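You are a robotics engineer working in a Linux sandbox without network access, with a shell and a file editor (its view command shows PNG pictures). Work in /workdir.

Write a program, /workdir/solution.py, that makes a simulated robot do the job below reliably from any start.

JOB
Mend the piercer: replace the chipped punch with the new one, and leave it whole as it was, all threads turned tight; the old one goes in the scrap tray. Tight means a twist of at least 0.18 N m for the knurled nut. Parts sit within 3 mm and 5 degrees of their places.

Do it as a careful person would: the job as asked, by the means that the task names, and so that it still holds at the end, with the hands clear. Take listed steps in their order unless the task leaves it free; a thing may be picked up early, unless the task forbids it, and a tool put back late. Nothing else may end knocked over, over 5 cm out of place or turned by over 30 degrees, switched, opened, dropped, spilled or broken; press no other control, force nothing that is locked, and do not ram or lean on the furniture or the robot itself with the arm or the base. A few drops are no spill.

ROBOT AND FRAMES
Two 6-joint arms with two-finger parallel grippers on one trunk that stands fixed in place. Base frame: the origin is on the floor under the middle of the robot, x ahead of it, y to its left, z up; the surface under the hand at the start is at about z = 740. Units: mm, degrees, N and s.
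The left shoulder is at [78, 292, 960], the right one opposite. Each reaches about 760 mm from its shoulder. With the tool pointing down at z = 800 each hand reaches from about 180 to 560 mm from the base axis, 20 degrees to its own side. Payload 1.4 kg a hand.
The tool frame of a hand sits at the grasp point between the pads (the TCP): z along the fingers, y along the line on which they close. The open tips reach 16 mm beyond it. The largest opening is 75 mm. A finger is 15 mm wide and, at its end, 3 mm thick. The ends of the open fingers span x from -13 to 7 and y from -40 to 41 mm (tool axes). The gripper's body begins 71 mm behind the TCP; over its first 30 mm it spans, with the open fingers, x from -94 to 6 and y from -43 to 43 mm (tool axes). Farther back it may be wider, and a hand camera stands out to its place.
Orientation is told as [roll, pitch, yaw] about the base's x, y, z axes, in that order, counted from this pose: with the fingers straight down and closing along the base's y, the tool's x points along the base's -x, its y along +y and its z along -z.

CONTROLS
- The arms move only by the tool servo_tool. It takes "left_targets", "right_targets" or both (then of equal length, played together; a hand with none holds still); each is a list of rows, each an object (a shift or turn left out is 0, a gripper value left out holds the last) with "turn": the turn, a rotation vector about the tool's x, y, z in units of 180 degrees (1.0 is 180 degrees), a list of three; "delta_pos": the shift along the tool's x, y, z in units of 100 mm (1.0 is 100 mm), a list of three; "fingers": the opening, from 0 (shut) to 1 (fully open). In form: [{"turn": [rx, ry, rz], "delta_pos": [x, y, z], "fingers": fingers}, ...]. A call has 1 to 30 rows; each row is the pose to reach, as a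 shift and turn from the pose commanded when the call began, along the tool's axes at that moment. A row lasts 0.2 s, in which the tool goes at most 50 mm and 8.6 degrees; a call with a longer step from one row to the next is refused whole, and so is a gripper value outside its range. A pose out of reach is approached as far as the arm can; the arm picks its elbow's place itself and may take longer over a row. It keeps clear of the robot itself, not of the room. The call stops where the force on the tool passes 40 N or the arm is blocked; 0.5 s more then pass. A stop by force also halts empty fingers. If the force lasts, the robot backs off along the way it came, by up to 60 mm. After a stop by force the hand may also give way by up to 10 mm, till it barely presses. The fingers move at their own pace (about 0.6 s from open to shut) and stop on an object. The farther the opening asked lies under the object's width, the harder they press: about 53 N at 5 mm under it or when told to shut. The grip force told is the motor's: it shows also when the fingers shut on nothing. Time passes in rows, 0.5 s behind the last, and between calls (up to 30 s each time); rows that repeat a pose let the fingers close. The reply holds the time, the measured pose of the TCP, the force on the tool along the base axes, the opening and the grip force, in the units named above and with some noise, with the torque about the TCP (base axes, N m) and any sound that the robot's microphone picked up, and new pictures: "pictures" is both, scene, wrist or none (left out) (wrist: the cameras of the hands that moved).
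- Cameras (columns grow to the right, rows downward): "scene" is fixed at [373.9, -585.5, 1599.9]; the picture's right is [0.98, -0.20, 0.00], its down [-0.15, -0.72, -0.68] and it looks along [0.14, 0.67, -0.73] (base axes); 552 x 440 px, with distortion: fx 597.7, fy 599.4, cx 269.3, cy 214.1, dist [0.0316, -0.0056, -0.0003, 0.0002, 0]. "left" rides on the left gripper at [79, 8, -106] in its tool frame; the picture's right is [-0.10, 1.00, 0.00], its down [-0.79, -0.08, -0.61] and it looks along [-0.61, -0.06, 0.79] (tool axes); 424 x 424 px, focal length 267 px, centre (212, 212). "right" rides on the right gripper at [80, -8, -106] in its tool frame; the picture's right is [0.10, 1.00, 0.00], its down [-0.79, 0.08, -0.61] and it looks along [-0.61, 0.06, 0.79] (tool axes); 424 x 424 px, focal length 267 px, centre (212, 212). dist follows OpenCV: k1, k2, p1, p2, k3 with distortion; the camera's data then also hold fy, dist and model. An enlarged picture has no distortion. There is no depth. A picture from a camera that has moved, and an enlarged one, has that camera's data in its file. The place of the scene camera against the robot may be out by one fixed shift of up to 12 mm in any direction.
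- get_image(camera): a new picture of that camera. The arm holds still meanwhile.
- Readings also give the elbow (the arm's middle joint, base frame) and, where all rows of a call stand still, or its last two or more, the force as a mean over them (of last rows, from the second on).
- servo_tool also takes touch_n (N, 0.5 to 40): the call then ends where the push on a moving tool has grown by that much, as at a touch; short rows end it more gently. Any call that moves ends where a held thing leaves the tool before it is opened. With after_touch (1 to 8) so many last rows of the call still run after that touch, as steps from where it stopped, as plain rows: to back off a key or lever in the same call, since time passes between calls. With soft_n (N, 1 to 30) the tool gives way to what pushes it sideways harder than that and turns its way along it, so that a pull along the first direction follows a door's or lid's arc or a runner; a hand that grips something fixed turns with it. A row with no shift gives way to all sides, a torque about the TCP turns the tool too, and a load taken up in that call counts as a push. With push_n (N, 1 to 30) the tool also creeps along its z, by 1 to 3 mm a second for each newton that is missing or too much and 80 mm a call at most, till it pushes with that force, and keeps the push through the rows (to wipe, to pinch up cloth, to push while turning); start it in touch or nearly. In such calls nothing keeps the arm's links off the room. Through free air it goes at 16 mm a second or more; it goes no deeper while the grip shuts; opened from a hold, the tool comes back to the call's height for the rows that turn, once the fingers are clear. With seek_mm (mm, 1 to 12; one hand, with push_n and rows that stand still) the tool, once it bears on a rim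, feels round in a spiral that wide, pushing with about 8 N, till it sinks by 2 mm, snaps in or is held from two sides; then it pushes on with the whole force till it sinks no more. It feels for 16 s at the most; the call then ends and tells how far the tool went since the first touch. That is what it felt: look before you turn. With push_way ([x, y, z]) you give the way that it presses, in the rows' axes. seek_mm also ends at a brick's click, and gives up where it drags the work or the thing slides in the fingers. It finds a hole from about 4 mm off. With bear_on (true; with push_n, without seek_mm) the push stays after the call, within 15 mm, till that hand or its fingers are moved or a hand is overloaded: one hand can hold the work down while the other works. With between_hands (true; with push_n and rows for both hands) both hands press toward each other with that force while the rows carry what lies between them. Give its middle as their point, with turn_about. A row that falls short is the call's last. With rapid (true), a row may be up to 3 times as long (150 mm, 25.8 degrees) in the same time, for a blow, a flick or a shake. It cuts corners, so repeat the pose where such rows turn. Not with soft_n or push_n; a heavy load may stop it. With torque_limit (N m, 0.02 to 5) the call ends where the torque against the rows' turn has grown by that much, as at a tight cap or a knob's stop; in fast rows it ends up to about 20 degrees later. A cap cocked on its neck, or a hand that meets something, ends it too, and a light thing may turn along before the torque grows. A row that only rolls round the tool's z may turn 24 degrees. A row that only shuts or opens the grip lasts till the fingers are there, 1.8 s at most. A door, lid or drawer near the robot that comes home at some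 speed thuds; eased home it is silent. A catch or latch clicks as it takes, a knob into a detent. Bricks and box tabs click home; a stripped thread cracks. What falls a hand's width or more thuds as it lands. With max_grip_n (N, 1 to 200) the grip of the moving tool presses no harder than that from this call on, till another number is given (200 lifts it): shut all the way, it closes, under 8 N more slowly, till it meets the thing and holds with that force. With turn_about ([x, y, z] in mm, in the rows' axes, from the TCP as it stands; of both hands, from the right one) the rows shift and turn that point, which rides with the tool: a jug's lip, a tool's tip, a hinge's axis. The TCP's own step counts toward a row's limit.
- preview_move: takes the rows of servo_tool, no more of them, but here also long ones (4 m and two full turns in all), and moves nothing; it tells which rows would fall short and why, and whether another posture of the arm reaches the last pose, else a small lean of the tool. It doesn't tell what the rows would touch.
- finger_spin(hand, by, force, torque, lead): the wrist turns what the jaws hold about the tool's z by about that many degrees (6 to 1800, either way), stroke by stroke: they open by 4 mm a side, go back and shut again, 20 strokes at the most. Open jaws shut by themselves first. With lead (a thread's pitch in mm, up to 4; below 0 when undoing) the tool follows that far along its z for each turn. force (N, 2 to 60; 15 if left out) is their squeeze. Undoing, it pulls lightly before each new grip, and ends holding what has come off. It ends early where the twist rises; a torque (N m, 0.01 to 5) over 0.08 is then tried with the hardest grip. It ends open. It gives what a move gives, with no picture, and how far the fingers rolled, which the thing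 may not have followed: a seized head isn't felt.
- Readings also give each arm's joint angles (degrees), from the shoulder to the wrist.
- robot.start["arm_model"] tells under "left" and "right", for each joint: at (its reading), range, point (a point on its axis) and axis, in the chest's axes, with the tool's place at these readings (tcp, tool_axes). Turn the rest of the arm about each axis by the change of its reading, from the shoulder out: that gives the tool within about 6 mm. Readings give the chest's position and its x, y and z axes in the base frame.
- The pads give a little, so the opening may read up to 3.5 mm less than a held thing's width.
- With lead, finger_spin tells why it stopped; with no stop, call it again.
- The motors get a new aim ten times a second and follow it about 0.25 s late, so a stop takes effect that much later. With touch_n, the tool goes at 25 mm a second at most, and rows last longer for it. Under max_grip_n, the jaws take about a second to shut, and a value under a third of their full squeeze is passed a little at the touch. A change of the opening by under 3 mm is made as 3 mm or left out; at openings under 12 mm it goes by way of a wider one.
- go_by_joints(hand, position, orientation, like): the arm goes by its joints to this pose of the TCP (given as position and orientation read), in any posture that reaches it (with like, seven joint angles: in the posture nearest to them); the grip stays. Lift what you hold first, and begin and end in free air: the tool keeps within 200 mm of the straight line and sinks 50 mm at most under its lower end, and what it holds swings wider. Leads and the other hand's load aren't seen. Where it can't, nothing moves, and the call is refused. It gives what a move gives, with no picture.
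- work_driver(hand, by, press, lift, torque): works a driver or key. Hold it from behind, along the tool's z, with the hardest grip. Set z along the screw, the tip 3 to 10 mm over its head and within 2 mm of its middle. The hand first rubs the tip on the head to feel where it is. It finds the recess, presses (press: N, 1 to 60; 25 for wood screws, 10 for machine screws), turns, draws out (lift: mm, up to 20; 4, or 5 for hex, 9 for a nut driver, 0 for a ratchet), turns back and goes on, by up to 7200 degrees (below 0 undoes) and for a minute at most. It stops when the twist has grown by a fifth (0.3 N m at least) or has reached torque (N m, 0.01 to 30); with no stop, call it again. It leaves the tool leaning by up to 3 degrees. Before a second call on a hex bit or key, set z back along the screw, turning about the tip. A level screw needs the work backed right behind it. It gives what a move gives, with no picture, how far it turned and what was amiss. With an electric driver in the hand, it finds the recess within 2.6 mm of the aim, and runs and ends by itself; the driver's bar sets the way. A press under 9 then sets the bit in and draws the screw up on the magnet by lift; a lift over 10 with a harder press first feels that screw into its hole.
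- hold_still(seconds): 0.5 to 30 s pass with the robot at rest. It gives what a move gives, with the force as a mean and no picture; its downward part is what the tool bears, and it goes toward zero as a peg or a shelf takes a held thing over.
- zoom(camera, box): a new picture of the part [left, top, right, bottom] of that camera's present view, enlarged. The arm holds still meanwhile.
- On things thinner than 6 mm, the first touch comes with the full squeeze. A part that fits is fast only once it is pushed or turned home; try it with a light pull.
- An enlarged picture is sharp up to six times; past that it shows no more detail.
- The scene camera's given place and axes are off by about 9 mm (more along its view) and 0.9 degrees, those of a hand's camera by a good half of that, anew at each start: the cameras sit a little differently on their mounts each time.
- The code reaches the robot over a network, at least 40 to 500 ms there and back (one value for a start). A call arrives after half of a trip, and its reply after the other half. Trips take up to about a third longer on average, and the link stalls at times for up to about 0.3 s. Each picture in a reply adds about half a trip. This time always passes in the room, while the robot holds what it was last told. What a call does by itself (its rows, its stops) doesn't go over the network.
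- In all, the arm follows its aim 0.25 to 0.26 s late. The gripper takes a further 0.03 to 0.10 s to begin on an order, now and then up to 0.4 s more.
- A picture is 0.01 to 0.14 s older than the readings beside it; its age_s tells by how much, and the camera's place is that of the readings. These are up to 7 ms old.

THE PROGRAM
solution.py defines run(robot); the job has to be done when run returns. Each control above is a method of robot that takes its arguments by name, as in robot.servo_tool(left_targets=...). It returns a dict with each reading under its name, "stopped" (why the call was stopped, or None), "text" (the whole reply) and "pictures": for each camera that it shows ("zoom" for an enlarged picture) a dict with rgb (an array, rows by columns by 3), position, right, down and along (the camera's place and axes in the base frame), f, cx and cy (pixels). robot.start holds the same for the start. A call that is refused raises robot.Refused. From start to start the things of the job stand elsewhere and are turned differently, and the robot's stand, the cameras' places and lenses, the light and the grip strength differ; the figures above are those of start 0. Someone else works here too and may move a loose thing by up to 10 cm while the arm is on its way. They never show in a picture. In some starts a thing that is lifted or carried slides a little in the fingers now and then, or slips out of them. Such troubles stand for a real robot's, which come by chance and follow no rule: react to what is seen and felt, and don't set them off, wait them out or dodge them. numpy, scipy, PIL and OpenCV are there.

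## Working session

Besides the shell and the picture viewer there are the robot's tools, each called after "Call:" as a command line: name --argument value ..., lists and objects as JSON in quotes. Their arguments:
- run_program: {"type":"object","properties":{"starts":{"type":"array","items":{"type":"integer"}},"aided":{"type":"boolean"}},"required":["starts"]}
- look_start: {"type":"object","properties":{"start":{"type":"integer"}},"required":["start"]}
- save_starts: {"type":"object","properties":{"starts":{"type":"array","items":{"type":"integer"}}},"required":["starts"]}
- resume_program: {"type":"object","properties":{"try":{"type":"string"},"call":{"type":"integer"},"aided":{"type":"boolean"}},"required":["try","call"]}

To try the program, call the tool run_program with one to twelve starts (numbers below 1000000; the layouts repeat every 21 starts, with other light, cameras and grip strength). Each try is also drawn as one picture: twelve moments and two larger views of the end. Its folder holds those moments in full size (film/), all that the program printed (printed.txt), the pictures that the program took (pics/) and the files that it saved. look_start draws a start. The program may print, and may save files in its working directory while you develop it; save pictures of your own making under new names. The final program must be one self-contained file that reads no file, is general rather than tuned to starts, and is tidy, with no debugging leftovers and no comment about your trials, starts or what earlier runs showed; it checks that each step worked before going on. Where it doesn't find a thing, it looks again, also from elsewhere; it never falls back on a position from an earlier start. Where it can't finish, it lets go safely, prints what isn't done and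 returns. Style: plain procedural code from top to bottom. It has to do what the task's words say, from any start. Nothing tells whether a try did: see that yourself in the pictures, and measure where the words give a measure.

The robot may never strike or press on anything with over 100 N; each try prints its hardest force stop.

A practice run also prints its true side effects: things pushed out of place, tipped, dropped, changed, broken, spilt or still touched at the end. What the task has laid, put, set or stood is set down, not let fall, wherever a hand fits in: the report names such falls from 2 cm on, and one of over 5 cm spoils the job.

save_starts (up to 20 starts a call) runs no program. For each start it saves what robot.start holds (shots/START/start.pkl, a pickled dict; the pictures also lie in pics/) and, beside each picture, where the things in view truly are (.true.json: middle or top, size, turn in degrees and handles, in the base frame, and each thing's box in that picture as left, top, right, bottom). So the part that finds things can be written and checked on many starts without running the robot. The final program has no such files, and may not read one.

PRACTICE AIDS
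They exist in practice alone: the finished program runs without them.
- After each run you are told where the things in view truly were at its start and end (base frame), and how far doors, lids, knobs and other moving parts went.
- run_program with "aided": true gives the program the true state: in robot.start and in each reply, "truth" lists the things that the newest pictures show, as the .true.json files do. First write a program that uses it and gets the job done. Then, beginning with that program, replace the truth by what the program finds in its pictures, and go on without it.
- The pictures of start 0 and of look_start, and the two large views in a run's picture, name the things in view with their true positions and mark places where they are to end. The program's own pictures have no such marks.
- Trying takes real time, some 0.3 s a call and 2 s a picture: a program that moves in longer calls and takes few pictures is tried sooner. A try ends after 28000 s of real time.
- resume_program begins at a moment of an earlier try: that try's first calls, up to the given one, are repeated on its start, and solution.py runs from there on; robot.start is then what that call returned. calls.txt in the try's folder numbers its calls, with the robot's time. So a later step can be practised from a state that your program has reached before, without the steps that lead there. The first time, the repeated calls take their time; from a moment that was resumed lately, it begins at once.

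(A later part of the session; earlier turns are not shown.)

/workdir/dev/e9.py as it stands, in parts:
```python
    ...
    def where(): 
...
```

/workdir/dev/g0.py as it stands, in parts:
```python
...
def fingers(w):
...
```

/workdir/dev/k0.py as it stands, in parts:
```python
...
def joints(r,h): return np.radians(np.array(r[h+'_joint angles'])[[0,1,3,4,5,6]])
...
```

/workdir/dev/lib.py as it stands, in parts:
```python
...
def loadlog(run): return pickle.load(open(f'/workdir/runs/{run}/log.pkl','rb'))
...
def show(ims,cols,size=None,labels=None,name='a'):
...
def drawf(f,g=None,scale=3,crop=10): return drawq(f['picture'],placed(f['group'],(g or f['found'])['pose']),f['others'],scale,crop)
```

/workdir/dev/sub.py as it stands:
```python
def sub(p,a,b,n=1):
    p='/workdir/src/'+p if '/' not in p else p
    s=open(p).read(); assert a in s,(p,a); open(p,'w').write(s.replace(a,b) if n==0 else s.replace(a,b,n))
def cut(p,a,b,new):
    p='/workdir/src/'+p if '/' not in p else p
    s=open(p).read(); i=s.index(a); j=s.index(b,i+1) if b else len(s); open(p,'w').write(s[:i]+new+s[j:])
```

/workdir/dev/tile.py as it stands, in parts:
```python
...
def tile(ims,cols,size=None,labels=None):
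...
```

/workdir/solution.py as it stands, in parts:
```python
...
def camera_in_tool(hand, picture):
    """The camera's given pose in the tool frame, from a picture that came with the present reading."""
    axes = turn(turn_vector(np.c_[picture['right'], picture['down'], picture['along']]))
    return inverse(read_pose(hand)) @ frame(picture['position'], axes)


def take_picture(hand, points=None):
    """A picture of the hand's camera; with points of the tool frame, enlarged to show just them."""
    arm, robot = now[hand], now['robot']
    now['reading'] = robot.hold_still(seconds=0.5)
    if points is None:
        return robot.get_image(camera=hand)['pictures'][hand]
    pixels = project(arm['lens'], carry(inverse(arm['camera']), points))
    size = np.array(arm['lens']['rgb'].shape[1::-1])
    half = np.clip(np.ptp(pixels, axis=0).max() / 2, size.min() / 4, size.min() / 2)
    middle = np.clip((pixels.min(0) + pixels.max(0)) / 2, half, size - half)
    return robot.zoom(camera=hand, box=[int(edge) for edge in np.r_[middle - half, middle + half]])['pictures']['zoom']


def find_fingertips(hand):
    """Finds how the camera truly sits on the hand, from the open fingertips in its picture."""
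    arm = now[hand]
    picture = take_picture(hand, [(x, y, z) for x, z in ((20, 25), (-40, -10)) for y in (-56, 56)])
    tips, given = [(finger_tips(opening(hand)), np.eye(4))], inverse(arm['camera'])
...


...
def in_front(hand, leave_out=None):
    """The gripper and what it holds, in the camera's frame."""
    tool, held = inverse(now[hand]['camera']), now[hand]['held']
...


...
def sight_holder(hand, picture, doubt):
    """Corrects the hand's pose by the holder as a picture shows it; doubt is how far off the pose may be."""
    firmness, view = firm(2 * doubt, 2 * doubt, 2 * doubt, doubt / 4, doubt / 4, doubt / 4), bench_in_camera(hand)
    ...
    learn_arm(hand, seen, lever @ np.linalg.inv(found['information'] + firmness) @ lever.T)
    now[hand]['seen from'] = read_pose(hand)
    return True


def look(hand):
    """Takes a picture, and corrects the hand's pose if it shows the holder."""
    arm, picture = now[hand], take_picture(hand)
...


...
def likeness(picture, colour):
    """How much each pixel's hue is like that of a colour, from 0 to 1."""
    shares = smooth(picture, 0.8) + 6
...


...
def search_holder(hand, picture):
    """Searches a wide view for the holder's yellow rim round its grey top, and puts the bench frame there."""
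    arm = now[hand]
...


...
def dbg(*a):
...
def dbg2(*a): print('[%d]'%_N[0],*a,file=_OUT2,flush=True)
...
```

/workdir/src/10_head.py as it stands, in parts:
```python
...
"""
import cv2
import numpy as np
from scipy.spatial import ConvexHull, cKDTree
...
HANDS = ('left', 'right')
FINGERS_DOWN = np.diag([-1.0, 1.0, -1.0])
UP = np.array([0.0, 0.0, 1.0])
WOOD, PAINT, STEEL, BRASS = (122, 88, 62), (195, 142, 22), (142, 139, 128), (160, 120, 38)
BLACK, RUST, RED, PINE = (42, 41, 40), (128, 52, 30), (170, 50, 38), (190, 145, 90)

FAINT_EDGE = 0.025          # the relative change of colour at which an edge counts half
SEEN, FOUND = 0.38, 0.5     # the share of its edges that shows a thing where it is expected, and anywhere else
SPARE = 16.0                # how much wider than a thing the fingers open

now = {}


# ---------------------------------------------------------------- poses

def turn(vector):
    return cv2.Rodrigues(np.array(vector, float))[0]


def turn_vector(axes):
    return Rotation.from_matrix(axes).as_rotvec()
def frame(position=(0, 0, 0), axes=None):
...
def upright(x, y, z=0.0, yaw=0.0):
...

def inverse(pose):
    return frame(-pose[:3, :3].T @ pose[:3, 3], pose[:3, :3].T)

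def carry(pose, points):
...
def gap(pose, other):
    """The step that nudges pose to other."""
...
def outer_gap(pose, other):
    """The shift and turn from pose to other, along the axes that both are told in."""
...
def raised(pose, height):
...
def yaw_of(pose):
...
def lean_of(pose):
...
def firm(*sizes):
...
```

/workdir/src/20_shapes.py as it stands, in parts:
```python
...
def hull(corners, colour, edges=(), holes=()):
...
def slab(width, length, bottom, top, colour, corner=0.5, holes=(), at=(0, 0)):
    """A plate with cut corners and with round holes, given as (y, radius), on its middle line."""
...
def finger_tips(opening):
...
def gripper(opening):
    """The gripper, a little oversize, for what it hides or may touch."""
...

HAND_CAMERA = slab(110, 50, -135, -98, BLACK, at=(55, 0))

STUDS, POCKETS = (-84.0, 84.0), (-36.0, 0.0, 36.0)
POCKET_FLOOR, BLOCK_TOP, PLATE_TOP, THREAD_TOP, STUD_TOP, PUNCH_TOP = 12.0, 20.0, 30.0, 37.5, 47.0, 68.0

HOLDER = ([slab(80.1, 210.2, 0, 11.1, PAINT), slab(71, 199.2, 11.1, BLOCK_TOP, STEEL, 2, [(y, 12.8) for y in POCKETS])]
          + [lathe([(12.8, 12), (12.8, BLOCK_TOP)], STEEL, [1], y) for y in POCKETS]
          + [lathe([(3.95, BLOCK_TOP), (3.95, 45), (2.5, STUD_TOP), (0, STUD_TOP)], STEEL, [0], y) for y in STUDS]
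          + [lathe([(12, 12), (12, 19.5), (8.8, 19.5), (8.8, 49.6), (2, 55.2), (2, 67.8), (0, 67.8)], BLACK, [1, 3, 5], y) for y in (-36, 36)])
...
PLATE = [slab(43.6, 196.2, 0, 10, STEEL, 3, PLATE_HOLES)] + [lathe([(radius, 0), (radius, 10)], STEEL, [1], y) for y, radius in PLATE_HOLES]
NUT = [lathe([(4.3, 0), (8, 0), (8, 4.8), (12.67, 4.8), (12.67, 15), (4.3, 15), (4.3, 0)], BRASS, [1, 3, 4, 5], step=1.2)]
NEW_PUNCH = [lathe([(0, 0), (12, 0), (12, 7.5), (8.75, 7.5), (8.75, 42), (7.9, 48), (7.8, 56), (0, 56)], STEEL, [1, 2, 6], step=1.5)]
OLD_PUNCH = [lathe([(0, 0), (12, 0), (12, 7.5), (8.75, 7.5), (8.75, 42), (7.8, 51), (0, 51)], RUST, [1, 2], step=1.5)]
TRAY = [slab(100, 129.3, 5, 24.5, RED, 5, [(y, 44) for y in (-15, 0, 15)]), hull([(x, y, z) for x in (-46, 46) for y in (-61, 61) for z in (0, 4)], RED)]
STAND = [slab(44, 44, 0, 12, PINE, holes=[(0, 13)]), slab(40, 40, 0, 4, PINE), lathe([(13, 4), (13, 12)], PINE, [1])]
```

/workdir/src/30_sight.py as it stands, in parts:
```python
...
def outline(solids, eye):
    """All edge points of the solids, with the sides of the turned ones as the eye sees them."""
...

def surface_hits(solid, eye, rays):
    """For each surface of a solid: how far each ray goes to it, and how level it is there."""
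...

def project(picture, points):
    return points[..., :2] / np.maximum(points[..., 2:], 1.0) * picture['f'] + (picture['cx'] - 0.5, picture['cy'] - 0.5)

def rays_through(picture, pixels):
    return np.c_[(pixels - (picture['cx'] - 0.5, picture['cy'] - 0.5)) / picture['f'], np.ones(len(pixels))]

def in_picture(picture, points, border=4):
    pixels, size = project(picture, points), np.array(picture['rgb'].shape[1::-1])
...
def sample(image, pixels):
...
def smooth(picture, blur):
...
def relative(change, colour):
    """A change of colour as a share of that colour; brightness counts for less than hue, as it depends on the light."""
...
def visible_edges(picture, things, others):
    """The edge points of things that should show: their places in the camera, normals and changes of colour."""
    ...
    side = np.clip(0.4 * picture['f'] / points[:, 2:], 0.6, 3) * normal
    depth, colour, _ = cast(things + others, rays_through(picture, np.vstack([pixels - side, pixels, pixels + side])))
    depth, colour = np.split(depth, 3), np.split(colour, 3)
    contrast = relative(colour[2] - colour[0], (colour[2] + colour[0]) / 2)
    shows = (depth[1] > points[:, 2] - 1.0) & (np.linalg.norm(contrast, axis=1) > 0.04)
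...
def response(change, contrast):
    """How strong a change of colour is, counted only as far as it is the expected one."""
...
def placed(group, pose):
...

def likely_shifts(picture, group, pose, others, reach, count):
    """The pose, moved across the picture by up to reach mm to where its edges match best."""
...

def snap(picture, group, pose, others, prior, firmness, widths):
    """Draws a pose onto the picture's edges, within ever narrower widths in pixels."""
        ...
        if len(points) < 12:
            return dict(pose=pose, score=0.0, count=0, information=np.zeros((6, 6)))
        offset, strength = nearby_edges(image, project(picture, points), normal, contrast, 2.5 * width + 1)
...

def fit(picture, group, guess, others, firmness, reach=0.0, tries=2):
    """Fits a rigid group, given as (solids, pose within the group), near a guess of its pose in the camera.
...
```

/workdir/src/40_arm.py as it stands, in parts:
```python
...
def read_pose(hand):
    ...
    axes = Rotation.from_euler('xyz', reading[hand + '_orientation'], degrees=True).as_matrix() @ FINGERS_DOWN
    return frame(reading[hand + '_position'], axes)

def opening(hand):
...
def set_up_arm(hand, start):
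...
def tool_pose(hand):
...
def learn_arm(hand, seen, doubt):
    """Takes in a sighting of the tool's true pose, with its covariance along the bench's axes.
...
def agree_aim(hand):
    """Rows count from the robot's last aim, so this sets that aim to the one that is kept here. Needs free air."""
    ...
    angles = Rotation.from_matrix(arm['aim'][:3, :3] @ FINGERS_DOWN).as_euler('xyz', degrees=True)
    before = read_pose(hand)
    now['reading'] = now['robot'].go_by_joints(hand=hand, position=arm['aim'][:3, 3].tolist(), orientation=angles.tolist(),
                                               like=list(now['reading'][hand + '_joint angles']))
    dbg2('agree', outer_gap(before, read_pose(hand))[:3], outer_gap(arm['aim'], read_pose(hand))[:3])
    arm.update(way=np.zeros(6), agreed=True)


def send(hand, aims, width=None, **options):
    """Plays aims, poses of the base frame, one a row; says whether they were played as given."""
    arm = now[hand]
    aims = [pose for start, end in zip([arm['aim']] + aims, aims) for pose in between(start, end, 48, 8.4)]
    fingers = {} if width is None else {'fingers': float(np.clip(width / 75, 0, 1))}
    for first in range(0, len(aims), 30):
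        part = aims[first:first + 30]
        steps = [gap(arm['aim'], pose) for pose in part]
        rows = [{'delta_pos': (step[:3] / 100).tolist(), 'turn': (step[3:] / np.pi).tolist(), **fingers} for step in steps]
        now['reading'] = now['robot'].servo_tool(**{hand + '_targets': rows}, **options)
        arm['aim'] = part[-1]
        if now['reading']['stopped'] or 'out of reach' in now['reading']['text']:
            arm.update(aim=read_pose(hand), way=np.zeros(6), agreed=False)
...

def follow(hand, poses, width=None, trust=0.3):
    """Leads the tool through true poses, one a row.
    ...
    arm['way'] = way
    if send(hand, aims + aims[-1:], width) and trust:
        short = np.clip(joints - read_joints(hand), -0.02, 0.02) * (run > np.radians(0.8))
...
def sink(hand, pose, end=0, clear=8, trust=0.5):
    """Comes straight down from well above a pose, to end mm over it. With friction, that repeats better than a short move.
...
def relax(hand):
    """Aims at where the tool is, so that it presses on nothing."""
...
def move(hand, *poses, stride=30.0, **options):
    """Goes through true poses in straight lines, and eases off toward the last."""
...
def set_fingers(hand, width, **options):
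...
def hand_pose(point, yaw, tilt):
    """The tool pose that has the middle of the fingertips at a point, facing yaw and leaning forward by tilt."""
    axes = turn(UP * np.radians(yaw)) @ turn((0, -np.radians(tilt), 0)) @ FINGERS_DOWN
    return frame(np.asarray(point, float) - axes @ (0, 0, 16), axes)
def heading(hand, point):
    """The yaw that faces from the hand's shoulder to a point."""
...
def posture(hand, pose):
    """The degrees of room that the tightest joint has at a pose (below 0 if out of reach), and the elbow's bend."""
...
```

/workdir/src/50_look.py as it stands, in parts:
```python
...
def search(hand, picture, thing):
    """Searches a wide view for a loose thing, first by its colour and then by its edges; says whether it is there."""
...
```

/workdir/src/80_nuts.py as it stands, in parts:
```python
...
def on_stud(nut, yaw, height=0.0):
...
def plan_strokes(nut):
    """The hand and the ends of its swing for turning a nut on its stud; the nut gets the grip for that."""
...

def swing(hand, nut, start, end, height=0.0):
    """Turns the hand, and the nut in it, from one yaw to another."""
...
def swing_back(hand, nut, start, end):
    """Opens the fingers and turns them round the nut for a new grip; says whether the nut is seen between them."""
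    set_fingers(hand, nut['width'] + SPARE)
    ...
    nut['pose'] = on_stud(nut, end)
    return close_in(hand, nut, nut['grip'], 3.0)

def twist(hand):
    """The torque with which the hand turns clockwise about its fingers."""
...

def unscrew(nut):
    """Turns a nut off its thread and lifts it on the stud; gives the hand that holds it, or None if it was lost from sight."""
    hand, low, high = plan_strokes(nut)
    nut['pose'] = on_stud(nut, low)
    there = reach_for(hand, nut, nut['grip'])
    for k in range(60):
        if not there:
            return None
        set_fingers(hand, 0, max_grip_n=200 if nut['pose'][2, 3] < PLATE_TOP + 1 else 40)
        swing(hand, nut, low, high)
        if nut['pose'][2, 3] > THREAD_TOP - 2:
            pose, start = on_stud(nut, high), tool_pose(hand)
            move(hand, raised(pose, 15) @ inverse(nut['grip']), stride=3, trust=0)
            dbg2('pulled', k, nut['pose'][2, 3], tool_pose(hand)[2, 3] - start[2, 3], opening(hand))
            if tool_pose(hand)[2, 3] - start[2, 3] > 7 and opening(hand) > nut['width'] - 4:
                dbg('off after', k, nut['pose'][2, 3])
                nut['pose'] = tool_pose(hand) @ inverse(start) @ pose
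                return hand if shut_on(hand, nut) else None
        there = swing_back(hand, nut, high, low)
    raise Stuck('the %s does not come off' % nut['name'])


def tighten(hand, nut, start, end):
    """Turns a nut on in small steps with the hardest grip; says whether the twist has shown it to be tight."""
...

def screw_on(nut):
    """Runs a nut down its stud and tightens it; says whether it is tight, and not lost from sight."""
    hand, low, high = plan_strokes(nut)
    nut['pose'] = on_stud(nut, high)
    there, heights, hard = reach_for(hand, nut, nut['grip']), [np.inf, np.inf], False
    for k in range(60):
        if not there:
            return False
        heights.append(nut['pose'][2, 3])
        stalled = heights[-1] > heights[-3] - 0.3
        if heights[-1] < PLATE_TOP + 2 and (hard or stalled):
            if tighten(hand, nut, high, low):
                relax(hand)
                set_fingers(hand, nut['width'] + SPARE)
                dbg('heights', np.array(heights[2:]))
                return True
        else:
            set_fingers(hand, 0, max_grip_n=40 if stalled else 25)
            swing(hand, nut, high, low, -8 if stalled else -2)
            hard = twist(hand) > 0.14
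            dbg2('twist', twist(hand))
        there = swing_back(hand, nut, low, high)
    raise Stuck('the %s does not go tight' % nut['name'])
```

View /workdir/start0/pics/000_scene.png

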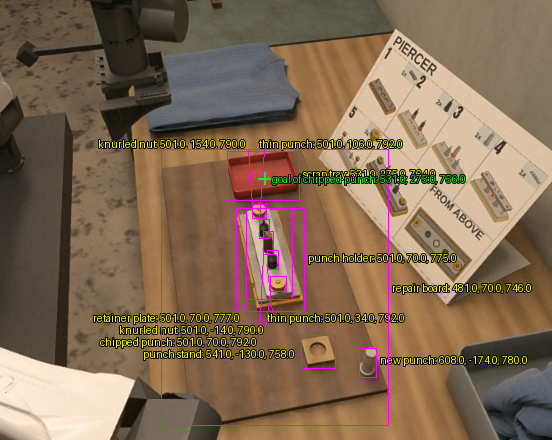

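```bash
cd /workdir && ls runs | tail -20; ls runs/022_start6; cat runs/022_start6/log.txt | cut -c1-170 | sed -n 1,70p; cat shots/0/pics/*scene.true.json 2>/dev/null | head -c 2500
```

```text
019_start18
019_start19
019_start2
020_start0
020_start19
020_start2
021_start0
021_start19
022_start0
022_start12
022_start13
022_start15
022_start16
022_start18
022_start19
022_start2
022_start20
022_start6
022_start7
022_start9
all.txt
calls.txt
film
film.png
log.pkl
log.txt
pics
printed.txt
solution.py
[11 t19 w32] search tray 0.4041188198852901 [ 14.2  219.43   0.2 ]
[11 t19 w36] search stand 0.15123497090549687 [124.85 245.87   0.04]
[11 t19 w39] search new punch 0.15074726794026522 [-11.27 266.1   -0.32]
[20 t40 w65] search tray 0.8118287026154172 [ 43.35 217.17  -0.91]
[20 t40 w66] search stand 0.0978905526634511 [122.02 241.65  -0.37]
[20 t40 w66] search new punch 0.6384411032214368 [ 104.96 -212.69    1.04]
[20 t40 w66]    tray board [ 43.35 217.17  -0.91] yaw -1 lean 0.1
[20 t40 w66]    stand None [  30. -200.    0.] yaw -0 lean 0.0
[20 t40 w66]    new punch board [ 104.96 -212.69    1.04] yaw 0 lean 0.1
[20 t40 w66]    chipped punch holder [ 0.  0. 12.] yaw -0 lean 0.0
[20 t40 w66]    plate holder [ 0.  0. 20.] yaw -0 lean 0.0
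[20 t40 w66]    right nut holder [  0. -84.  30.] yaw -0 lean 0.0
[20 t40 w66]    left nut holder [ 0. 84. 30.] yaw -0 lean 0.0
[20 t40 w69] strokes right 10 -61 119 [61, 61]
[134 t335 w437] off after 12 36.37210916233023
[141 t347 w453] search stand 0.22945827648885234 [128.89 -30.9    0.24]
[143 t354 w462] set down [-1.73  0.75 -0.32] [-1.6, -1.1, 7.2]
[148 t362 w470] put right nut board [-103.97 -160.75   -1.89]
[148 t362 w473] strokes left 10 -112 68 [53, 53]
[315 t784 w943] off after 14 38.29818488422825
[322 t797 w957] search stand 0.8470526120780341 [  40.09 -199.68   -1.12]
[324 t805 w965] set down [ 0.29  1.66 -1.02] [-1.6, -0.2, 10.2]
[329 t812 w974] put left nut board [-105.47  162.39   -1.12]
[329 t812 w974] plan plate on_the_strip 0.43 right tilt 35 yaw 90
[352 t860 w1014] set down [ 1.27  0.15 -3.11] [-1.9, -2.0, 0.6]
[357 t868 w1021] put plate board [-103.81    2.86   -0.33]
[357 t868 w1028] plan chipped punch in_the_tray 0.51 left tilt 25 yaw -60
[379 t920 w1072] set down [ 1.41 -0.26 -2.53] [-1.0, 0.1, 3.5]
[384 t926 w1079] put chipped punch board [ 44.56 218.22   2.09]
[384 t926 w1083] plan new punch on_the_holder 0.59 right tilt 25 yaw 15
[397 t958 w1101] MISSED new punch
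[401 t966 w1107] search new punch 0.6237765812431396 [ 104.6  -211.61    0.08]
[401 t966 w1110] plan new punch on_the_holder 0.6 right tilt 25 yaw 15
[410 t986 w1121] MISSED new punch
[414 t994 w1127] search new punch 0.5922826433688371 [ 104.44 -211.55    0.4 ]
[414 t994 w1130] plan new punch on_the_holder 0.6 right tilt 25 yaw 15
[429 t1028 w1151] MISSED new punch
[433 t1035 w1156] search new punch 0.5979061319829476 [ 104.74 -211.51    0.17]
[433 t1035 w1160] plan new punch on_the_holder 0.6 right tilt 25 yaw 15
[448 t1070 w1181] MISSED new punch
[452 t1078 w1187] search new punch 0.6115447375966492 [ 104.64 -211.5    -0.05]
[452 t1078 w1190] plan new punch on_the_holder 0.6 right tilt 25 yaw 15
[461 t1096 w1201] MISSED new punch
[465 t1104 w1208] search new punch 0.6170581347859859 [ 104.19 -211.47    0.51]
[465 t1104 w1212] plan new punch on_the_holder 0.6 right tilt 25 yaw 15
[474 t1123 w1224] MISSED new punch
[478 t1131 w1229] search new punch 0.634267939492612 [ 104.5  -211.51    0.19]
[478 t1131 w1232] plan new punch on_the_holder 0.6 right tilt 25 yaw 15
[487 t1150 w1243] MISSED new punch
[491 t1158 w1248] search new punch 0.6201983509817836 [ 104.48 -211.58    0.4 ]
[491 t1158 w1251] plan new punch on_the_holder 0.6 right tilt 25 yaw 15
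[500 t1176 w1263] MISSED new punch
[504 t1184 w1268] search new punch 0.5892111542692676 [ 104.31 -211.51    0.44]
[504 t1184 w1271] plan new punch on_the_holder 0.6 right tilt 25 yaw 15
[513 t1203 w1282] MISSED new punch
[517 t1211 w1287] search new punch 0.6132523698857723 [ 104.45 -211.6     0.13]
[517 t1211 w1291] plan new punch on_the_holder 0.6 right tilt 25 yaw 15
[526 t1230 w1303] MISSED new punch
Traceback (most recent call last):
  File "solution.py", line 1319, in run
    try: body(_Spy(robot))
         ~~~~^^^^^^^^^^^^^
  File "solution.py", line 1332, in body
    mend(); state(); print('DONE t=%.0f calls=%d'%(now['reading']['t'],_N[0]))
    ~~~~^^
  File "solution.py", line 1273, in mend
    bring(things['new punch'], on_the_holder)
    ~~~~~^^^^^^^^^^^^^^^^^^^^^^^^^^^^^^^^^^^^
  File "solution.py", line 1217, in bring
    raise Stuck('the %s could not be brought to its place' % thing['name'])
{"time_s": 0.0, "things": [{"name": "thin punch", "centre": [501.0, 106.0, 792.0], "size": [24.0, 24.0, 56.0], "yaw": -90.0, "tilt": 0, "foot_top_z": [764.0, 820.0], "box": [259, 219, 269, 238]}, {"name": "thin punch", "centre": [501.0, 34.0, 792.0], "size": [24.0, 24.0, 56.0], "yaw": -90.0, "tilt": 0, "foot_top_z": [764.0, 820.0], "box": [267, 250, 278, 269]}, {"name": "new punch", "centre": [608.0, -174.0, 780.0], "size": [24.0, 24.0, 56.0], "yaw": -130.0, "tilt": 0, "foot_top_z": [752.0, 808.0], "box": [359, 348, 376, 377]}, {"name": "retainer plate", "centre": [501.0, 70.0, 777.0], "size": [196.0, 44.0, 10.0], "yaw": -90.0, "tilt": 0, "foot_top_z": [772.0, 782.0], "box": [246, 208, 292, 299]}, {"name": "knurled nut", "centre": [501.0, 154.0, 790.0], "size": [26.0, 26.0, 15.0], "yaw": -90.0, "tilt": 0, "foot_top_z": [782.0, 797.0], "box": [252, 204, 266, 218]}, {"name":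 "knurled nut", "centre": [501.0, -14.0, 790.0], "size": [26.0, 26.0, 15.0], "yaw": -90.0, "tilt": 0, "foot_top_z": [782.0, 797.0], "box": [270, 276, 286, 291]}, {"name": "chipped punch", "centre": [501.0, 70.0, 792.0], "size": [24.0, 24.0, 56.0], "yaw": -90.0, "tilt": 0, "foot_top_z": [764.0, 820.0], "box": [263, 231, 273, 254]}, {"name": "scrap tray", "top": [531.0, 275.0, 756.0], "size": [90.0, 120.0], "yaw": 90.0}, {"name": "repair board", "centre": [481.0, 70.0, 746.0], "size": [560.0, 300.0, 12.0], "yaw": -90.0, "tilt": 0, "foot_top_z": [740.0, 752.0], "box": [161, 149, 388, 425]}, {"name": "punch holder", "centre": [501.0, 70.0, 775.0], "size": [210.0, 80.0, 46.0], "yaw": -90.0, "tilt": 0, "foot_top_z": [752.0, 798.0], "box": [236, 208, 304, 311]}, {"name": "scrap tray", "centre": [531.0, 275.0, 764.0], "size": [100.0, 130.0, 25.0], "yaw": -90.0, "tilt": 0, "foot_top_z": [752.0, 777.0], "box": [227, 151, 299, 200]}, {"name": "punch stand", "centre": [541.0, -130.0, 758.0], "size": [44.0, 44.0, 12.0], "yaw": -90.0, "tilt": 0, "foot_top_z": [752.0, 764.0], "box": [301, 335, 335, 368]}]}
```

```bash
cd /workdir && cat > dev/a20.py <<'E'
exec(open('/workdir/dev/lib.py').read())
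ims=[];lab=[]
for s in (6,7,2,18):
    F=[f for f in loadlog(f'022_start{s}')['fits'] if f['name']=='NEW_PUNCH' and f['found']['score']>0.2 and f['found']['pose'][2,3]<200][:4]
    for f in F:
        ims.append(drawf(f,scale=4,crop=14)); lab.append('%d c%d %.2f'%(s,f['call'],f['found']['score']))
show(ims,8,200,lab)
E
python3 dev/a20.py
```

```text
(no output)
```

View /workdir/mine/a.png

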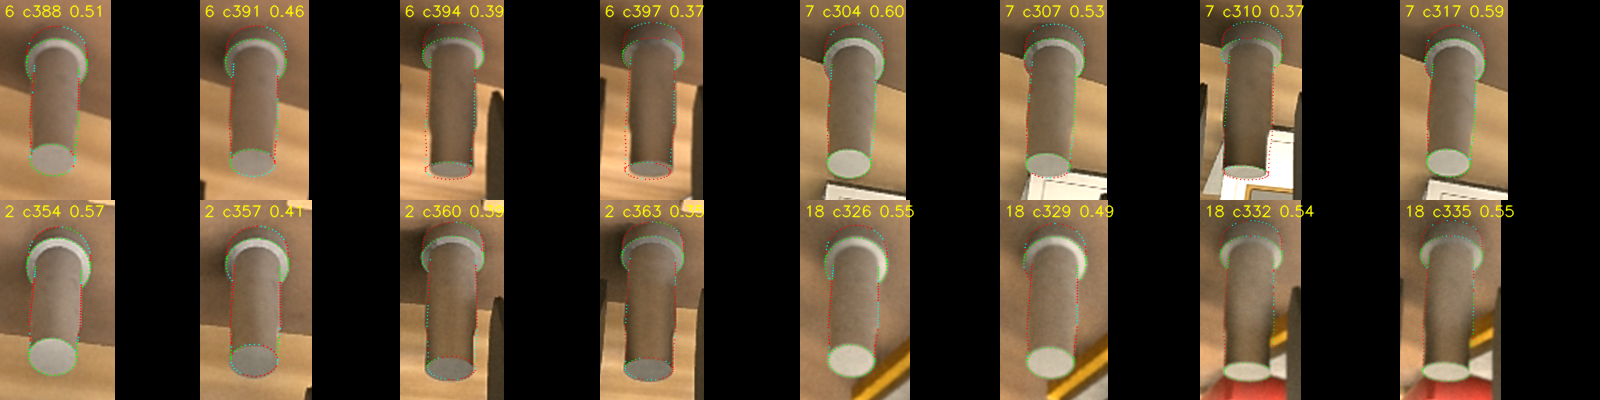

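```bash
cd /workdir && cp -r src src_022 && cat > dev/a21.py <<'E'
exec(open('/workdir/dev/lib.py').read())
import sys
TABLE=(200,150,100)
BOARD=[hull([(x,y,z) for x in (-170,130) for y in (-280,280) for z in (-12,-0.3)],WOOD)]
_cast=cast
MODE={}
def cast(things,rays):
    nearest, which = np.full(len(rays), np.inf), np.full(len(rays), -1)
    colour = np.tile(np.array(MODE.get('bg',WOOD), float), (len(rays), 1))
    for index, (solids, pose) in enumerate(things):
        eye, local = inverse(pose)[:3, 3], rays @ pose[:3, :3]
        for solid in solids:
            for depth, level in surface_hits(solid, eye, local):
                nearer = depth < nearest
                if nearer.any():
                    nearest[nearer], which[nearer] = depth[nearer], index
                    side=np.array(MODE.get('side',(0.6,0.6,0.6)))
                    colour[nearer] = (side+(1-side)*np.broadcast_to(level, depth.shape)[nearer, None]) * solid['colour']
    return nearest, colour, which
sets={}
for s in (6,7,2,18,9,13):
    F=loadlog(f'022_start{s}')['fits']
    for name in ('NEW_PUNCH','NUT','OLD_PUNCH','PLATE','STAND','TRAY'):
        G=[f for f in F if f['name']==name and f['found']['score']>0.33 and f['found']['count']>40]
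        if name=='NEW_PUNCH': G=G[:14]
        else: G=G[::max(1,len(G)//4)][:4]
        sets.setdefault(name,[]).extend(G)
        sets.setdefault('neg',[]).extend([f for f in F if f['name']==name and f['found']['score']<0.3 and f['found']['count']>40][:2])
def sc(f):
    o=list(f['others'])
    if 'bg' in MODE:
        v=[p for s,p in o if len(s)==len(HOLDER)][0]; o.append((BOARD,v))
    return snap(f['picture'],f['group'],f['found']['pose'],o,f['guess'],f['firmness'],(2.5,1.5,1.0,1.0))['score']
for m in ({},dict(bg=TABLE),dict(bg=TABLE,side=(0.66,0.6,0.55)),dict(bg=TABLE,side=(0.72,0.62,0.53)),dict(bg=TABLE,side=(0.8,0.72,0.65))):
    MODE.clear(); MODE.update(m); print(m)
    print('  ',' | '.join('%s %s'%(k[:5],np.percentile([sc(f) for f in G],[0,10,50,100] if k!='neg' else [50,90,100]).round(2)) for k,G in sets.items()))
E
time python3 dev/a21.py
```

```text
{}
   NEW_P [0.35 0.39 0.57 0.85] | neg [0.11 0.18 0.25] | NUT [0.55 0.57 0.66 0.81] | OLD_P [0.59 0.64 0.69 0.83] | PLATE [0.63 0.67 0.85 0.97] | STAND [0.35 0.74 0.84 0.92] | TRAY [0.33 0.39 0.78 0.82]
{'bg': (200, 150, 100)}
   NEW_P [0.41 0.5  0.63 0.85] | neg [0.11 0.19 0.27] | NUT [0.55 0.58 0.66 0.81] | OLD_P [0.59 0.66 0.69 0.83] | PLATE [0.59 0.65 0.84 0.97] | STAND [0.3  0.74 0.9  0.96] | TRAY [0.33 0.39 0.78 0.82]
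{'bg': (200, 150, 100), 'side': (0.66, 0.6, 0.55)}
   NEW_P [0.42 0.53 0.67 0.85] | neg [0.11 0.18 0.34] | NUT [0.57 0.6  0.69 0.83] | OLD_P [0.68 0.68 0.7  0.82] | PLATE [0.59 0.66 0.84 0.97] | STAND [0.35 0.71 0.91 0.96] | TRAY [0.35 0.42 0.85 0.87]
{'bg': (200, 150, 100), 'side': (0.72, 0.62, 0.53)}
   NEW_P [0.39 0.52 0.67 0.84] | neg [0.11 0.19 0.34] | NUT [0.56 0.61 0.69 0.82] | OLD_P [0.61 0.68 0.71 0.82] | PLATE [0.58 0.66 0.83 0.97] | STAND [0.34 0.67 0.86 0.96] | TRAY [0.36 0.41 0.85 0.87]
{'bg': (200, 150, 100), 'side': (0.8, 0.72, 0.65)}
   NEW_P [0.42 0.53 0.68 0.84] | neg [0.11 0.21 0.36] | NUT [0.56 0.6  0.69 0.81] | OLD_P [0.6  0.66 0.72 0.81] | PLATE [0.59 0.66 0.82 0.97] | STAND [0.32 0.64 0.82 0.96] | TRAY [0.37 0.41 0.85 0.87]
real	0m33.316s
user	0m33.072s
sys	0m0.254s
```

```bash
cd /workdir
for s in 0 2 6 7 9 12 13 15 16 18 19 20; do echo "== $s: $(grep -E 'strokes' runs/022_start$s/log.txt | sed -E 's/^\[[^]]*\] strokes//' | tr '\n' ';')"; done; grep -E "strokes|STOPPED|MISSED|off after|LOST" runs/022_start13/log.txt | cut -c1-140 | head; cat dev/p1.py; python3 - <<'E'
import pickle,numpy as np
s=pickle.load(open('/workdir/shots/0/start.pkl','rb'))
print(s['arm_model']['left']['range'])
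E
```

```text
== 0:  right 15 -45 115 [37, 37]; left 10 -108 72 [72, 72];
== 2:  right 10 -73 107 [75, 75]; left 30 -94 16 [61, 69]; left 30 -103 37 [47, 47]; right 10 -74 106 [72, 72];
== 6:  right 10 -61 119 [61, 61]; left 10 -112 68 [53, 53];
== 7:  right 10 -61 119 [61, 61]; left 10 -114 66 [66, 66];
== 9:  right 15 -37 103 [41, 41]; left 10 -109 71 [79, 79]; left 10 -108 72 [77, 77]; right 20 -37 103 [43, 43];
== 12:  left 10 -121 59 [39, 39]; left 10 -102 78 [74, 74]; left 10 -102 78 [72, 72]; left 20 -100 40 [45, 45];
== 13:  right 10 -53 107 [39, 38]; right 35 -14 86 [84, 67]; left 10 -113 67 [60, 60]; left 10 -114 66 [54, 54]; right 25 -34 86 [52, 52];
== 15:  right 10 -62 118 [50, 50]; left 10 -115 65 [69, 69]; left 10 -114 66 [67, 67]; right 10 -63 117 [43, 43];
== 16:  right 10 -56 124 [41, 41]; left 10 -108 72 [69, 69]; left 10 -108 72 [67, 67]; right 20 -38 102 [46, 46];
== 18:  right 10 -62 118 [61, 61]; left 10 -114 66 [65, 65]; left 10 -114 66 [63, 63]; right 10 -61 119 [57, 57];
== 19:  right 40 -13 87 [51, 51]; left 10 -100 80 [59, 59]; left 10 -100 80 [54, 54]; left 30 -87 33 [47, 47];
== 20:  right 10 -62 118 [57, 56]; left 10 -113 67 [62, 62]; left 10 -113 67 [58, 58]; right 10 -64 116 [52, 52];
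[20 t39 w65] strokes right 10 -53 107 [39, 38]
[116 t257 w364] MISSED right nut
[118 t261 w371] STOPPED servo_tool stopped in row 16 (right hand): the arm was blocked; the commanded pose is now the measured one
[120 t267 w377] strokes right 35 -14 86 [84, 67]
[233 t517 w688] off after 16 36.94443526508108
[290 t627 w790] strokes left 10 -113 67 [60, 60]
[389 t891 w1108] off after 12 37.175470336210836
[441 t988 w1205] STOPPED servo_tool stopped in row 7 (left hand): the held thing left the tool; the commanded pose is now the measured one
[443 t995 w1209] LOST chipped punch
[580 t1254 w1470] strokes left 10 -114 66 [54, 54]
exec(open('/workdir/dev/lib.py').read())
import time
src=open('/workdir/src/90_run.py').read()
def setup(s):
    class R: start=pickle.load(open(f'/workdir/shots/{s}/start.pkl','rb'))
    code=src[:src.index("    for hand, y in zip(HANDS, (190")]
    exec(code,globals()); get_ready(R)
    T={t['name']:t for t in json.load(open(f'/workdir/shots/{s}/pics/000_scene.true.json'))['things']}
    h=np.r_[T['retainer plate']['centre'][:2],752]
    for hand in HANDS: now[hand]['bench']=upright(*h)
    for n,m in (('new punch','new punch'),('tray','scrap tray'),('stand','punch stand')):
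        if m in T:
            c=T[m].get('centre',T[m].get('top')); now['things'][n].update(place='board',pose=upright(c[0]-h[0],c[1]-h[1],0,T[m]['yaw']+90 if n!='new punch' else 0))
    return h
def dbg(*a): print('   ',*a)
def pl(thing,dest):
    t=time.time(); value,hand,grip,start=plan_move(thing,dest(thing)); tg=easiest(hand,thing,dest(thing),grip)[1]
    print('   %-13s %-13s %.2f %s tilt %.0f yaw %.0f -> %.0f at %s  (%.1fs)'%(thing['name'],dest.__name__,value,hand,lean_of(grip@frame(axes=FINGERS_DOWN)),yaw_of(start@inverse(grip)),yaw_of(tg@inverse(grip)),tg[:2,3],time.time()-t),'elbow %.0f %.0f'%(posture(hand,start@inverse(grip))[1],posture(hand,tg@inverse(grip))[1]))
    thing.update(pose=tg,place='holder' if dest is on_the_holder else 'board')
if __name__=='__main__':
  for s in map(int,sys.argv[1:]):
    print(s,setup(s)); T=now['things']
    for n in ('right nut','left nut'):
        plan_strokes(T[n]); pl(T[n],on_the_strip)
    pl(T['plate'],on_the_strip); pl(T['chipped punch'],in_the_tray); pl(T['new punch'],on_the_holder); pl(T['plate'],on_the_holder)
    for n in ('left nut','right nut'): pl(T[n],on_the_holder)
[[-148.0, 173.0], [-88.0, 118.0], [0.0, 0.0], [2.0, 175.0], [-88.0, 88.0], [2.0, 178.0], [-118.0, 118.0]]
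```

```bash
cd /workdir && for s in 0 2 6 7 9 12 13 15 16 18 19 20; do python3 - <<E
import re
L=open('runs/022_start$s/all.txt').read().split('\n')
n=[];c=0;q=[]
last=None
for l in L:
    m=re.search(r'q3 (\d+)',l)
    if m: last=int(m.group(1))
    m=re.search(r'close in \[([^]]*)\]',l)
    if m:
        v=list(map(float,m.group(1).split())); q.append((last,(v[0]**2+v[1]**2)**.5,abs(v[2])))
import numpy as np
q=np.array(q,float)
print($s,' '.join('%d-%d: n%d xy%.1f z%.1f|'%(a,b,k.sum(),np.median(q[k,1]),np.median(q[k,2])) for a,b in ((0,35),(35,45),(45,55),(55,70),(70,180)) for k in [(q[:,0]>=a)&(q[:,0]<b)] if k.sum()>3))
E
done
```

```text
0 35-45: n29 xy1.6 z3.0| 55-70: n11 xy1.1 z1.3| 70-180: n12 xy1.0 z2.4|
2 45-55: n23 xy0.7 z1.5| 55-70: n29 xy0.7 z1.0| 70-180: n59 xy0.7 z1.8|
6 35-45: n8 xy4.2 z18.7| 45-55: n26 xy1.2 z3.3| 55-70: n41 xy1.2 z2.9|
7 55-70: n47 xy0.8 z2.1| 70-180: n5 xy1.5 z1.9|
9 35-45: n57 xy1.3 z3.6| 45-55: n26 xy1.4 z3.5| 70-180: n56 xy0.7 z1.6|
12 0-35: n33 xy1.6 z3.6| 45-55: n34 xy1.1 z2.9| 55-70: n4 xy1.0 z12.4| 70-180: n64 xy1.1 z2.1|
13 0-35: n24 xy5.0 z5.6| 45-55: n20 xy1.3 z3.9| 55-70: n50 xy0.8 z0.7| 70-180: n43 xy0.7 z2.1|
15 35-45: n60 xy1.0 z3.7| 55-70: n37 xy0.7 z0.9| 70-180: n17 xy1.0 z2.5|
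16 0-35: n14 xy1.0 z1.3| 45-55: n24 xy0.6 z1.2| 55-70: n52 xy0.7 z2.1| 70-180: n25 xy0.9 z2.9|
18 55-70: n74 xy0.9 z1.2| 70-180: n20 xy0.8 z2.5|
19 45-55: n65 xy0.9 z2.6| 55-70: n45 xy0.9 z1.1| 70-180: n20 xy1.2 z3.1|
20 45-55: n36 xy0.8 z1.0| 55-70: n43 xy0.8 z1.4| 70-180: n16 xy1.6 z2.8|
```

```bash
cd /workdir && cat > dev/ed1.py <<'E'
exec(open('/workdir/dev/sub.py').read())
# ---- head
sub('10_head.py',"BLACK, RUST, RED, PINE = (42, 41, 40), (128, 52, 30), (170, 50, 38), (190, 145, 90)",
"BLACK, RUST, RED, PINE = (42, 41, 40), (128, 52, 30), (170, 50, 38), (200, 150, 95)\nSHADE = np.array([0.68, 0.62, 0.56])")
sub('10_head.py',"now = {}\n",'''now = {}


class Missed(Exception):
    """A thing is not where it was expected, or has slipped from the fingers."""


class Stuck(Exception):
    """The job cannot be finished."""
''')
sub('10_head.py',"def inverse(pose):",'''def tipped(yaw, lean):
    """Axes whose z leans toward a yaw, while y stays level."""
    return turn(UP * np.radians(yaw)) @ turn((0, np.radians(lean), 0))


def inverse(pose):''')
# ---- shapes
sub('20_shapes.py',"HAND_CAMERA = slab(110, 50, -135, -98, BLACK, at=(55, 0))",
"HAND_CAMERA = slab(110, 50, -135, -98, BLACK, at=(55, 0))\nHAND_CORNERS = [(-94, -45, -71), (-94, 45, -71), (105, -25, -100), (105, 25, -100)]")
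sub('20_shapes.py',"HOLDER = ([","BENCH = [slab(300, 560, -12, 0, WOOD, at=(-20, 0)), hull([(x, y, z) for x in (-900, 900) for y in (-900, 900) for z in (-40, -12)], PINE)]\nHOLDER = ([")
sub('20_shapes.py',"BRASS, [1, 3, 4, 5]","BRASS, [0, 1, 3, 4, 5]")
# ---- sight
cut('30_sight.py',"def surface_hits","def project",'''def surface_hits(solid, eye, rays, up):
    """For each surface of a solid: how far each ray goes to it, and how much it faces up there."""
    if 'planes' in solid:
        normals, offsets = solid['planes'][:, :3], solid['planes'][:, 3]
        slope = rays @ normals.T
        far = -(normals @ eye + offsets) / np.where(np.abs(slope) < 1e-9, 1e-9, slope)
        entry = np.where(slope <= -1e-9, far, -np.inf)
        depth = entry.max(1)
        hit = (depth > 0) & (depth < np.where(slope > -1e-9, far, np.inf).min(1))
        spot = eye + np.where(hit, depth, 0)[:, None] * rays
        for y, radius in solid['holes']:
            hit &= np.hypot(spot[:, 0], spot[:, 1] - y) > radius
        return [(np.where(hit, depth, np.inf), (normals @ up)[entry.argmax(1)])]
    eye, hits = eye - (0, solid['y'], 0), []
    for (r0, z0), (r1, z1) in zip(solid['profile'], solid['profile'][1:]):
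        if z0 == z1:
            depth = (z0 - eye[2]) / (rays[:, 2] + 1e-12)
            radius = np.hypot(*(eye[:2] + depth[:, None] * rays[:, :2]).T)
            hits.append((np.where((depth > 0) & ((radius - r0) * (radius - r1) <= 0), depth, np.inf), -np.sign(rays[:, 2]) * up[2]))
            continue
        taper = (r1 - r0) / (z1 - z0)
        base, grow = r0 + taper * (eye[2] - z0), taper * rays[:, 2]
        a = (rays[:, :2] ** 2).sum(1) - grow ** 2 + 1e-12
        b = rays[:, :2] @ eye[:2] - base * grow
        square = b * b - a * (eye[:2] @ eye[:2] - base * base)
        for sign in (-1, 1):
            depth = (sign * np.sqrt(np.abs(square)) - b) / a
            z = eye[2] + depth * rays[:, 2]
            hit = (square > 0) & (depth > 0) & ((z - z0) * (z - z1) <= 0)
            outward = (eye[:2] @ up[:2] + depth * (rays[:, :2] @ up[:2])) * 2 / (r0 + r1)
            hits.append((np.where(hit, depth, np.inf), sign * (taper * up[2] - outward) / np.hypot(1, taper)))
    return hits


def cast(picture, things, pixels):
    """What a picture should show at these pixels, among things given as (solids, pose in the camera): points and colours."""
    rays = np.c_[(pixels - (picture['cx'] - 0.5, picture['cy'] - 0.5)) / picture['f'], np.ones(len(pixels))]
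    up = np.array([picture[axis][2] for axis in ('right', 'down', 'along')])
    nearest, colour = np.full(len(rays), FAR), np.tile(np.array(WOOD, float), (len(rays), 1))
    for solids, pose in things:
        eye, local = inverse(pose)[:3, 3], rays @ pose[:3, :3]
        for solid in solids:
            for depth, facing in surface_hits(solid, eye, local, up @ pose[:3, :3]):
                nearer = depth < nearest
                if nearer.any():
                    nearest[nearer] = depth[nearer]
                    colour[nearer] = (SHADE + (1 - SHADE) * np.clip(facing[nearer, None], 0, 1)) * solid['colour']
    return rays * nearest[:, None], colour


''')
sub('10_head.py',"SPARE = 16.0 ","FAR = 5000.0                # the depth of what lies behind everything known\nSPARE = 16.0 ")
cut('30_sight.py',"def rays_through","def in_picture","")
sub('30_sight.py',"""    depth, colour, _ = cast(things + others, rays_through(picture, np.vstack([pixels - side, pixels, pixels + side])))
    depth, colour = np.split(depth, 3), np.split(colour, 3)
""","""    hits, colour = cast(picture, things + others, np.vstack([pixels - side, pixels, pixels + side]))
    depth, colour = np.split(hits[:, 2], 3), np.split(colour, 3)
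""")
cut('30_sight.py',"def likely_shifts","def snap",'''def likely_shifts(picture, group, pose, others, reach):
    """The pose, moved across the picture by up to reach mm to where its edges match best, each time with its score."""
    points, normal, contrast = visible_edges(picture, placed(group, pose), others)
    if len(points) < 10:
        return [(0.0, pose)]
    scale = picture['f'] / points[:, 2].mean()
    stride = max(1.5, reach * scale / 14)
    steps = np.arange(-reach * scale, reach * scale + 0.1, stride)
    grid = project(picture, points)[:, None, None] + np.stack(np.meshgrid(steps, steps), -1)
    image, side = smooth(picture, stride), stride * normal[:, None, None]
    before, after = sample(image, grid - side), sample(image, grid + side)
    strength = response(relative(after - before, (after + before) / 2), contrast[:, None, None])
    score = (strength / (strength + 2 * FAINT_EDGE)).mean(0).astype(np.float32)
    peaks = zip(*np.nonzero(score >= cv2.dilate(score, np.ones((3, 3)))))
    return [(score[row, column], frame((steps[column] / scale, steps[row] / scale, 0)) @ pose) for row, column in peaks]


''')
cut('30_sight.py',"def fit(",None,'''def fit(picture, group, guesses, others, firmness, reach=0.0, tries=2):
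    """Fits a rigid group, given as (solids, pose within the group), near one of some guesses of its pose in the camera.

    The score tells what share of its edges was found.
    """
    starts = [(score, start, guess) for guess in guesses
              for score, start in (likely_shifts(picture, group, guess, others, reach) if reach else [(0, guess)])]
    fits = [(snap(picture, group, start, others, guess, firmness, (6, 4, 2.5, 1.5, 1.0)), guess)
            for _, start, guess in sorted(starts, key=lambda start: -start[0])[:tries]]
    best, guess = max(fits, key=lambda tried: tried[0]['score'])
    return snap(picture, group, best['pose'], others, guess, firmness, (1.0, 1.0))

''')
# ---- arm
cut('40_arm.py',"    before = read_pose(hand)\n","def send",'''    try:
        now['reading'] = now['robot'].go_by_joints(hand=hand, position=arm['aim'][:3, 3].tolist(), orientation=angles.tolist(),
                                                   like=list(now['reading'][hand + '_joint angles']))
        arm.update(way=np.zeros(6), agreed=True)
    except now['robot'].Refused:
        arm['agreed'] = False


def check_load(hand):
    """Notices if the held thing has left the fingers."""
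    thing = now[hand]['held']
    if thing and opening(hand) < thing['width'] - 5:
        thing['pose'], now[hand]['held'] = tool_pose(hand) @ thing['grip'], None
        raise Missed('the %s has slipped' % thing['name'])


''')
cut('40_arm.py',"        arm['aim'] = part[-1]\n","def follow",'''        cut_short = now['reading']['stopped'] or 'out of reach' in now['reading']['text']
        arm.update(dict(aim=read_pose(hand), way=np.zeros(6), agreed=False) if cut_short else dict(aim=part[-1]))
        check_load(hand)
        if cut_short:
            return False
    return True


''')
sub('40_arm.py',"if send(hand, aims + aims[-1:], width) and trust:","if send(hand, aims + aims[-1:], width) and trust and joints[2] > np.radians(32):")
sub('40_arm.py',"axes = turn(UP * np.radians(yaw)) @ turn((0, -np.radians(tilt), 0)) @ FINGERS_DOWN","axes = tipped(yaw, -tilt) @ FINGERS_DOWN")
E
python3 dev/ed1.py
cat > src/50_look.py <<'E'
# ---------------------------------------------------------------- things on the bench

def edge_points(things):
    return np.vstack([carry(pose, outline(solids, np.array([-400.0, 0, 200]))[:, :3]) for solids, pose in things])


def extent(thing, pose):
    """The lowest and the highest corner of the box round a thing."""
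    points = carry(pose, thing['points'])
    return np.array([points.min(0), points.max(0)])


def resting(thing, spot, axes):
    """The pose with these axes that has a thing's middle over a spot, and its lowest point on it."""
    low, high = extent(thing, frame(axes=axes))
    return frame(np.subtract(spot, np.r_[(low + high)[:2] / 2, low[2]]), axes)


def settled(thing, pose):
    """A pose without the slight lean that a fit gives a thing on its foot or its head. A round thing gets its y level."""
    lean = lean_of(pose)
    if lean < (12 if thing['round'] else 4):
        return frame(pose[:3, 3], tipped(yaw_of(pose), 0))
    if not thing['round']:
        return pose
    if lean > 160:
        return frame(pose[:3, 3], tipped(yaw_of(pose), 180))
    return frame(pose[:3, 3], tipped(np.degrees(np.arctan2(pose[1, 2], pose[0, 2])), lean))


def things_at(places, leave_out=None):
    return [(thing['solids'], thing['pose']) for thing in now['things'].values() if thing['place'] in places and thing is not leave_out]


def standing(leave_out=None):
    """The bench and all that is known to stand on it, as (solids, pose)."""
    return [(BENCH, np.eye(4)), (HOLDER, np.eye(4))] + things_at(('holder', 'loose'), leave_out)


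# ---------------------------------------------------------------- looking

def camera_in_tool(hand, picture):
    """The camera's given pose in the tool frame, from a picture that came with the present reading."""
    axes = turn(turn_vector(np.c_[picture['right'], picture['down'], picture['along']]))
    return inverse(read_pose(hand)) @ frame(picture['position'], axes)


def take_picture(hand, points=None, most=2):
    """A picture of the hand's camera; with points of the tool frame, enlarged by up to most times to show just them."""
    arm, robot = now[hand], now['robot']
    now['reading'] = robot.hold_still(seconds=0.5)
    if points is None:
        return robot.get_image(camera=hand)['pictures'][hand]
    pixels = project(arm['lens'], carry(inverse(arm['camera']), points))
    size = np.array(arm['lens']['rgb'].shape[1::-1])
    half = np.clip(np.ptp(pixels, axis=0).max() / 2, size.min() / 2 / most, size.min() / 2)
    middle = np.clip((pixels.min(0) + pixels.max(0)) / 2, half, size - half)
    return robot.zoom(camera=hand, box=[int(edge) for edge in np.r_[middle - half, middle + half]])['pictures']['zoom']


def find_fingertips(hand):
    """Finds how the camera truly sits on the hand, from the open fingertips in its picture."""
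    arm = now[hand]
    picture = take_picture(hand, [(x, y, z) for x, z in ((20, 25), (-40, -10)) for y in (-56, 56)])
    tips, given = [(finger_tips(opening(hand)), np.eye(4))], inverse(arm['camera'])
    found = fit(picture, tips, [frame((0, 0, depth)) @ given for depth in (-10, 0, 10)], [], firm(6, 6, 6, 0.03, 0.03, 0.03), 12, 6)
    if found['score'] > 0.55:
        arm['camera'] = inverse(found['pose'])
    return found['score'] > 0.55


def in_front(hand, leave_out=None):
    """The gripper and what it holds, in the camera's frame."""
    tool, held = inverse(now[hand]['camera']), now[hand]['held']
    return [(gripper(opening(hand)), tool)] + ([(held['solids'], tool @ held['grip'])] if held and held is not leave_out else [])


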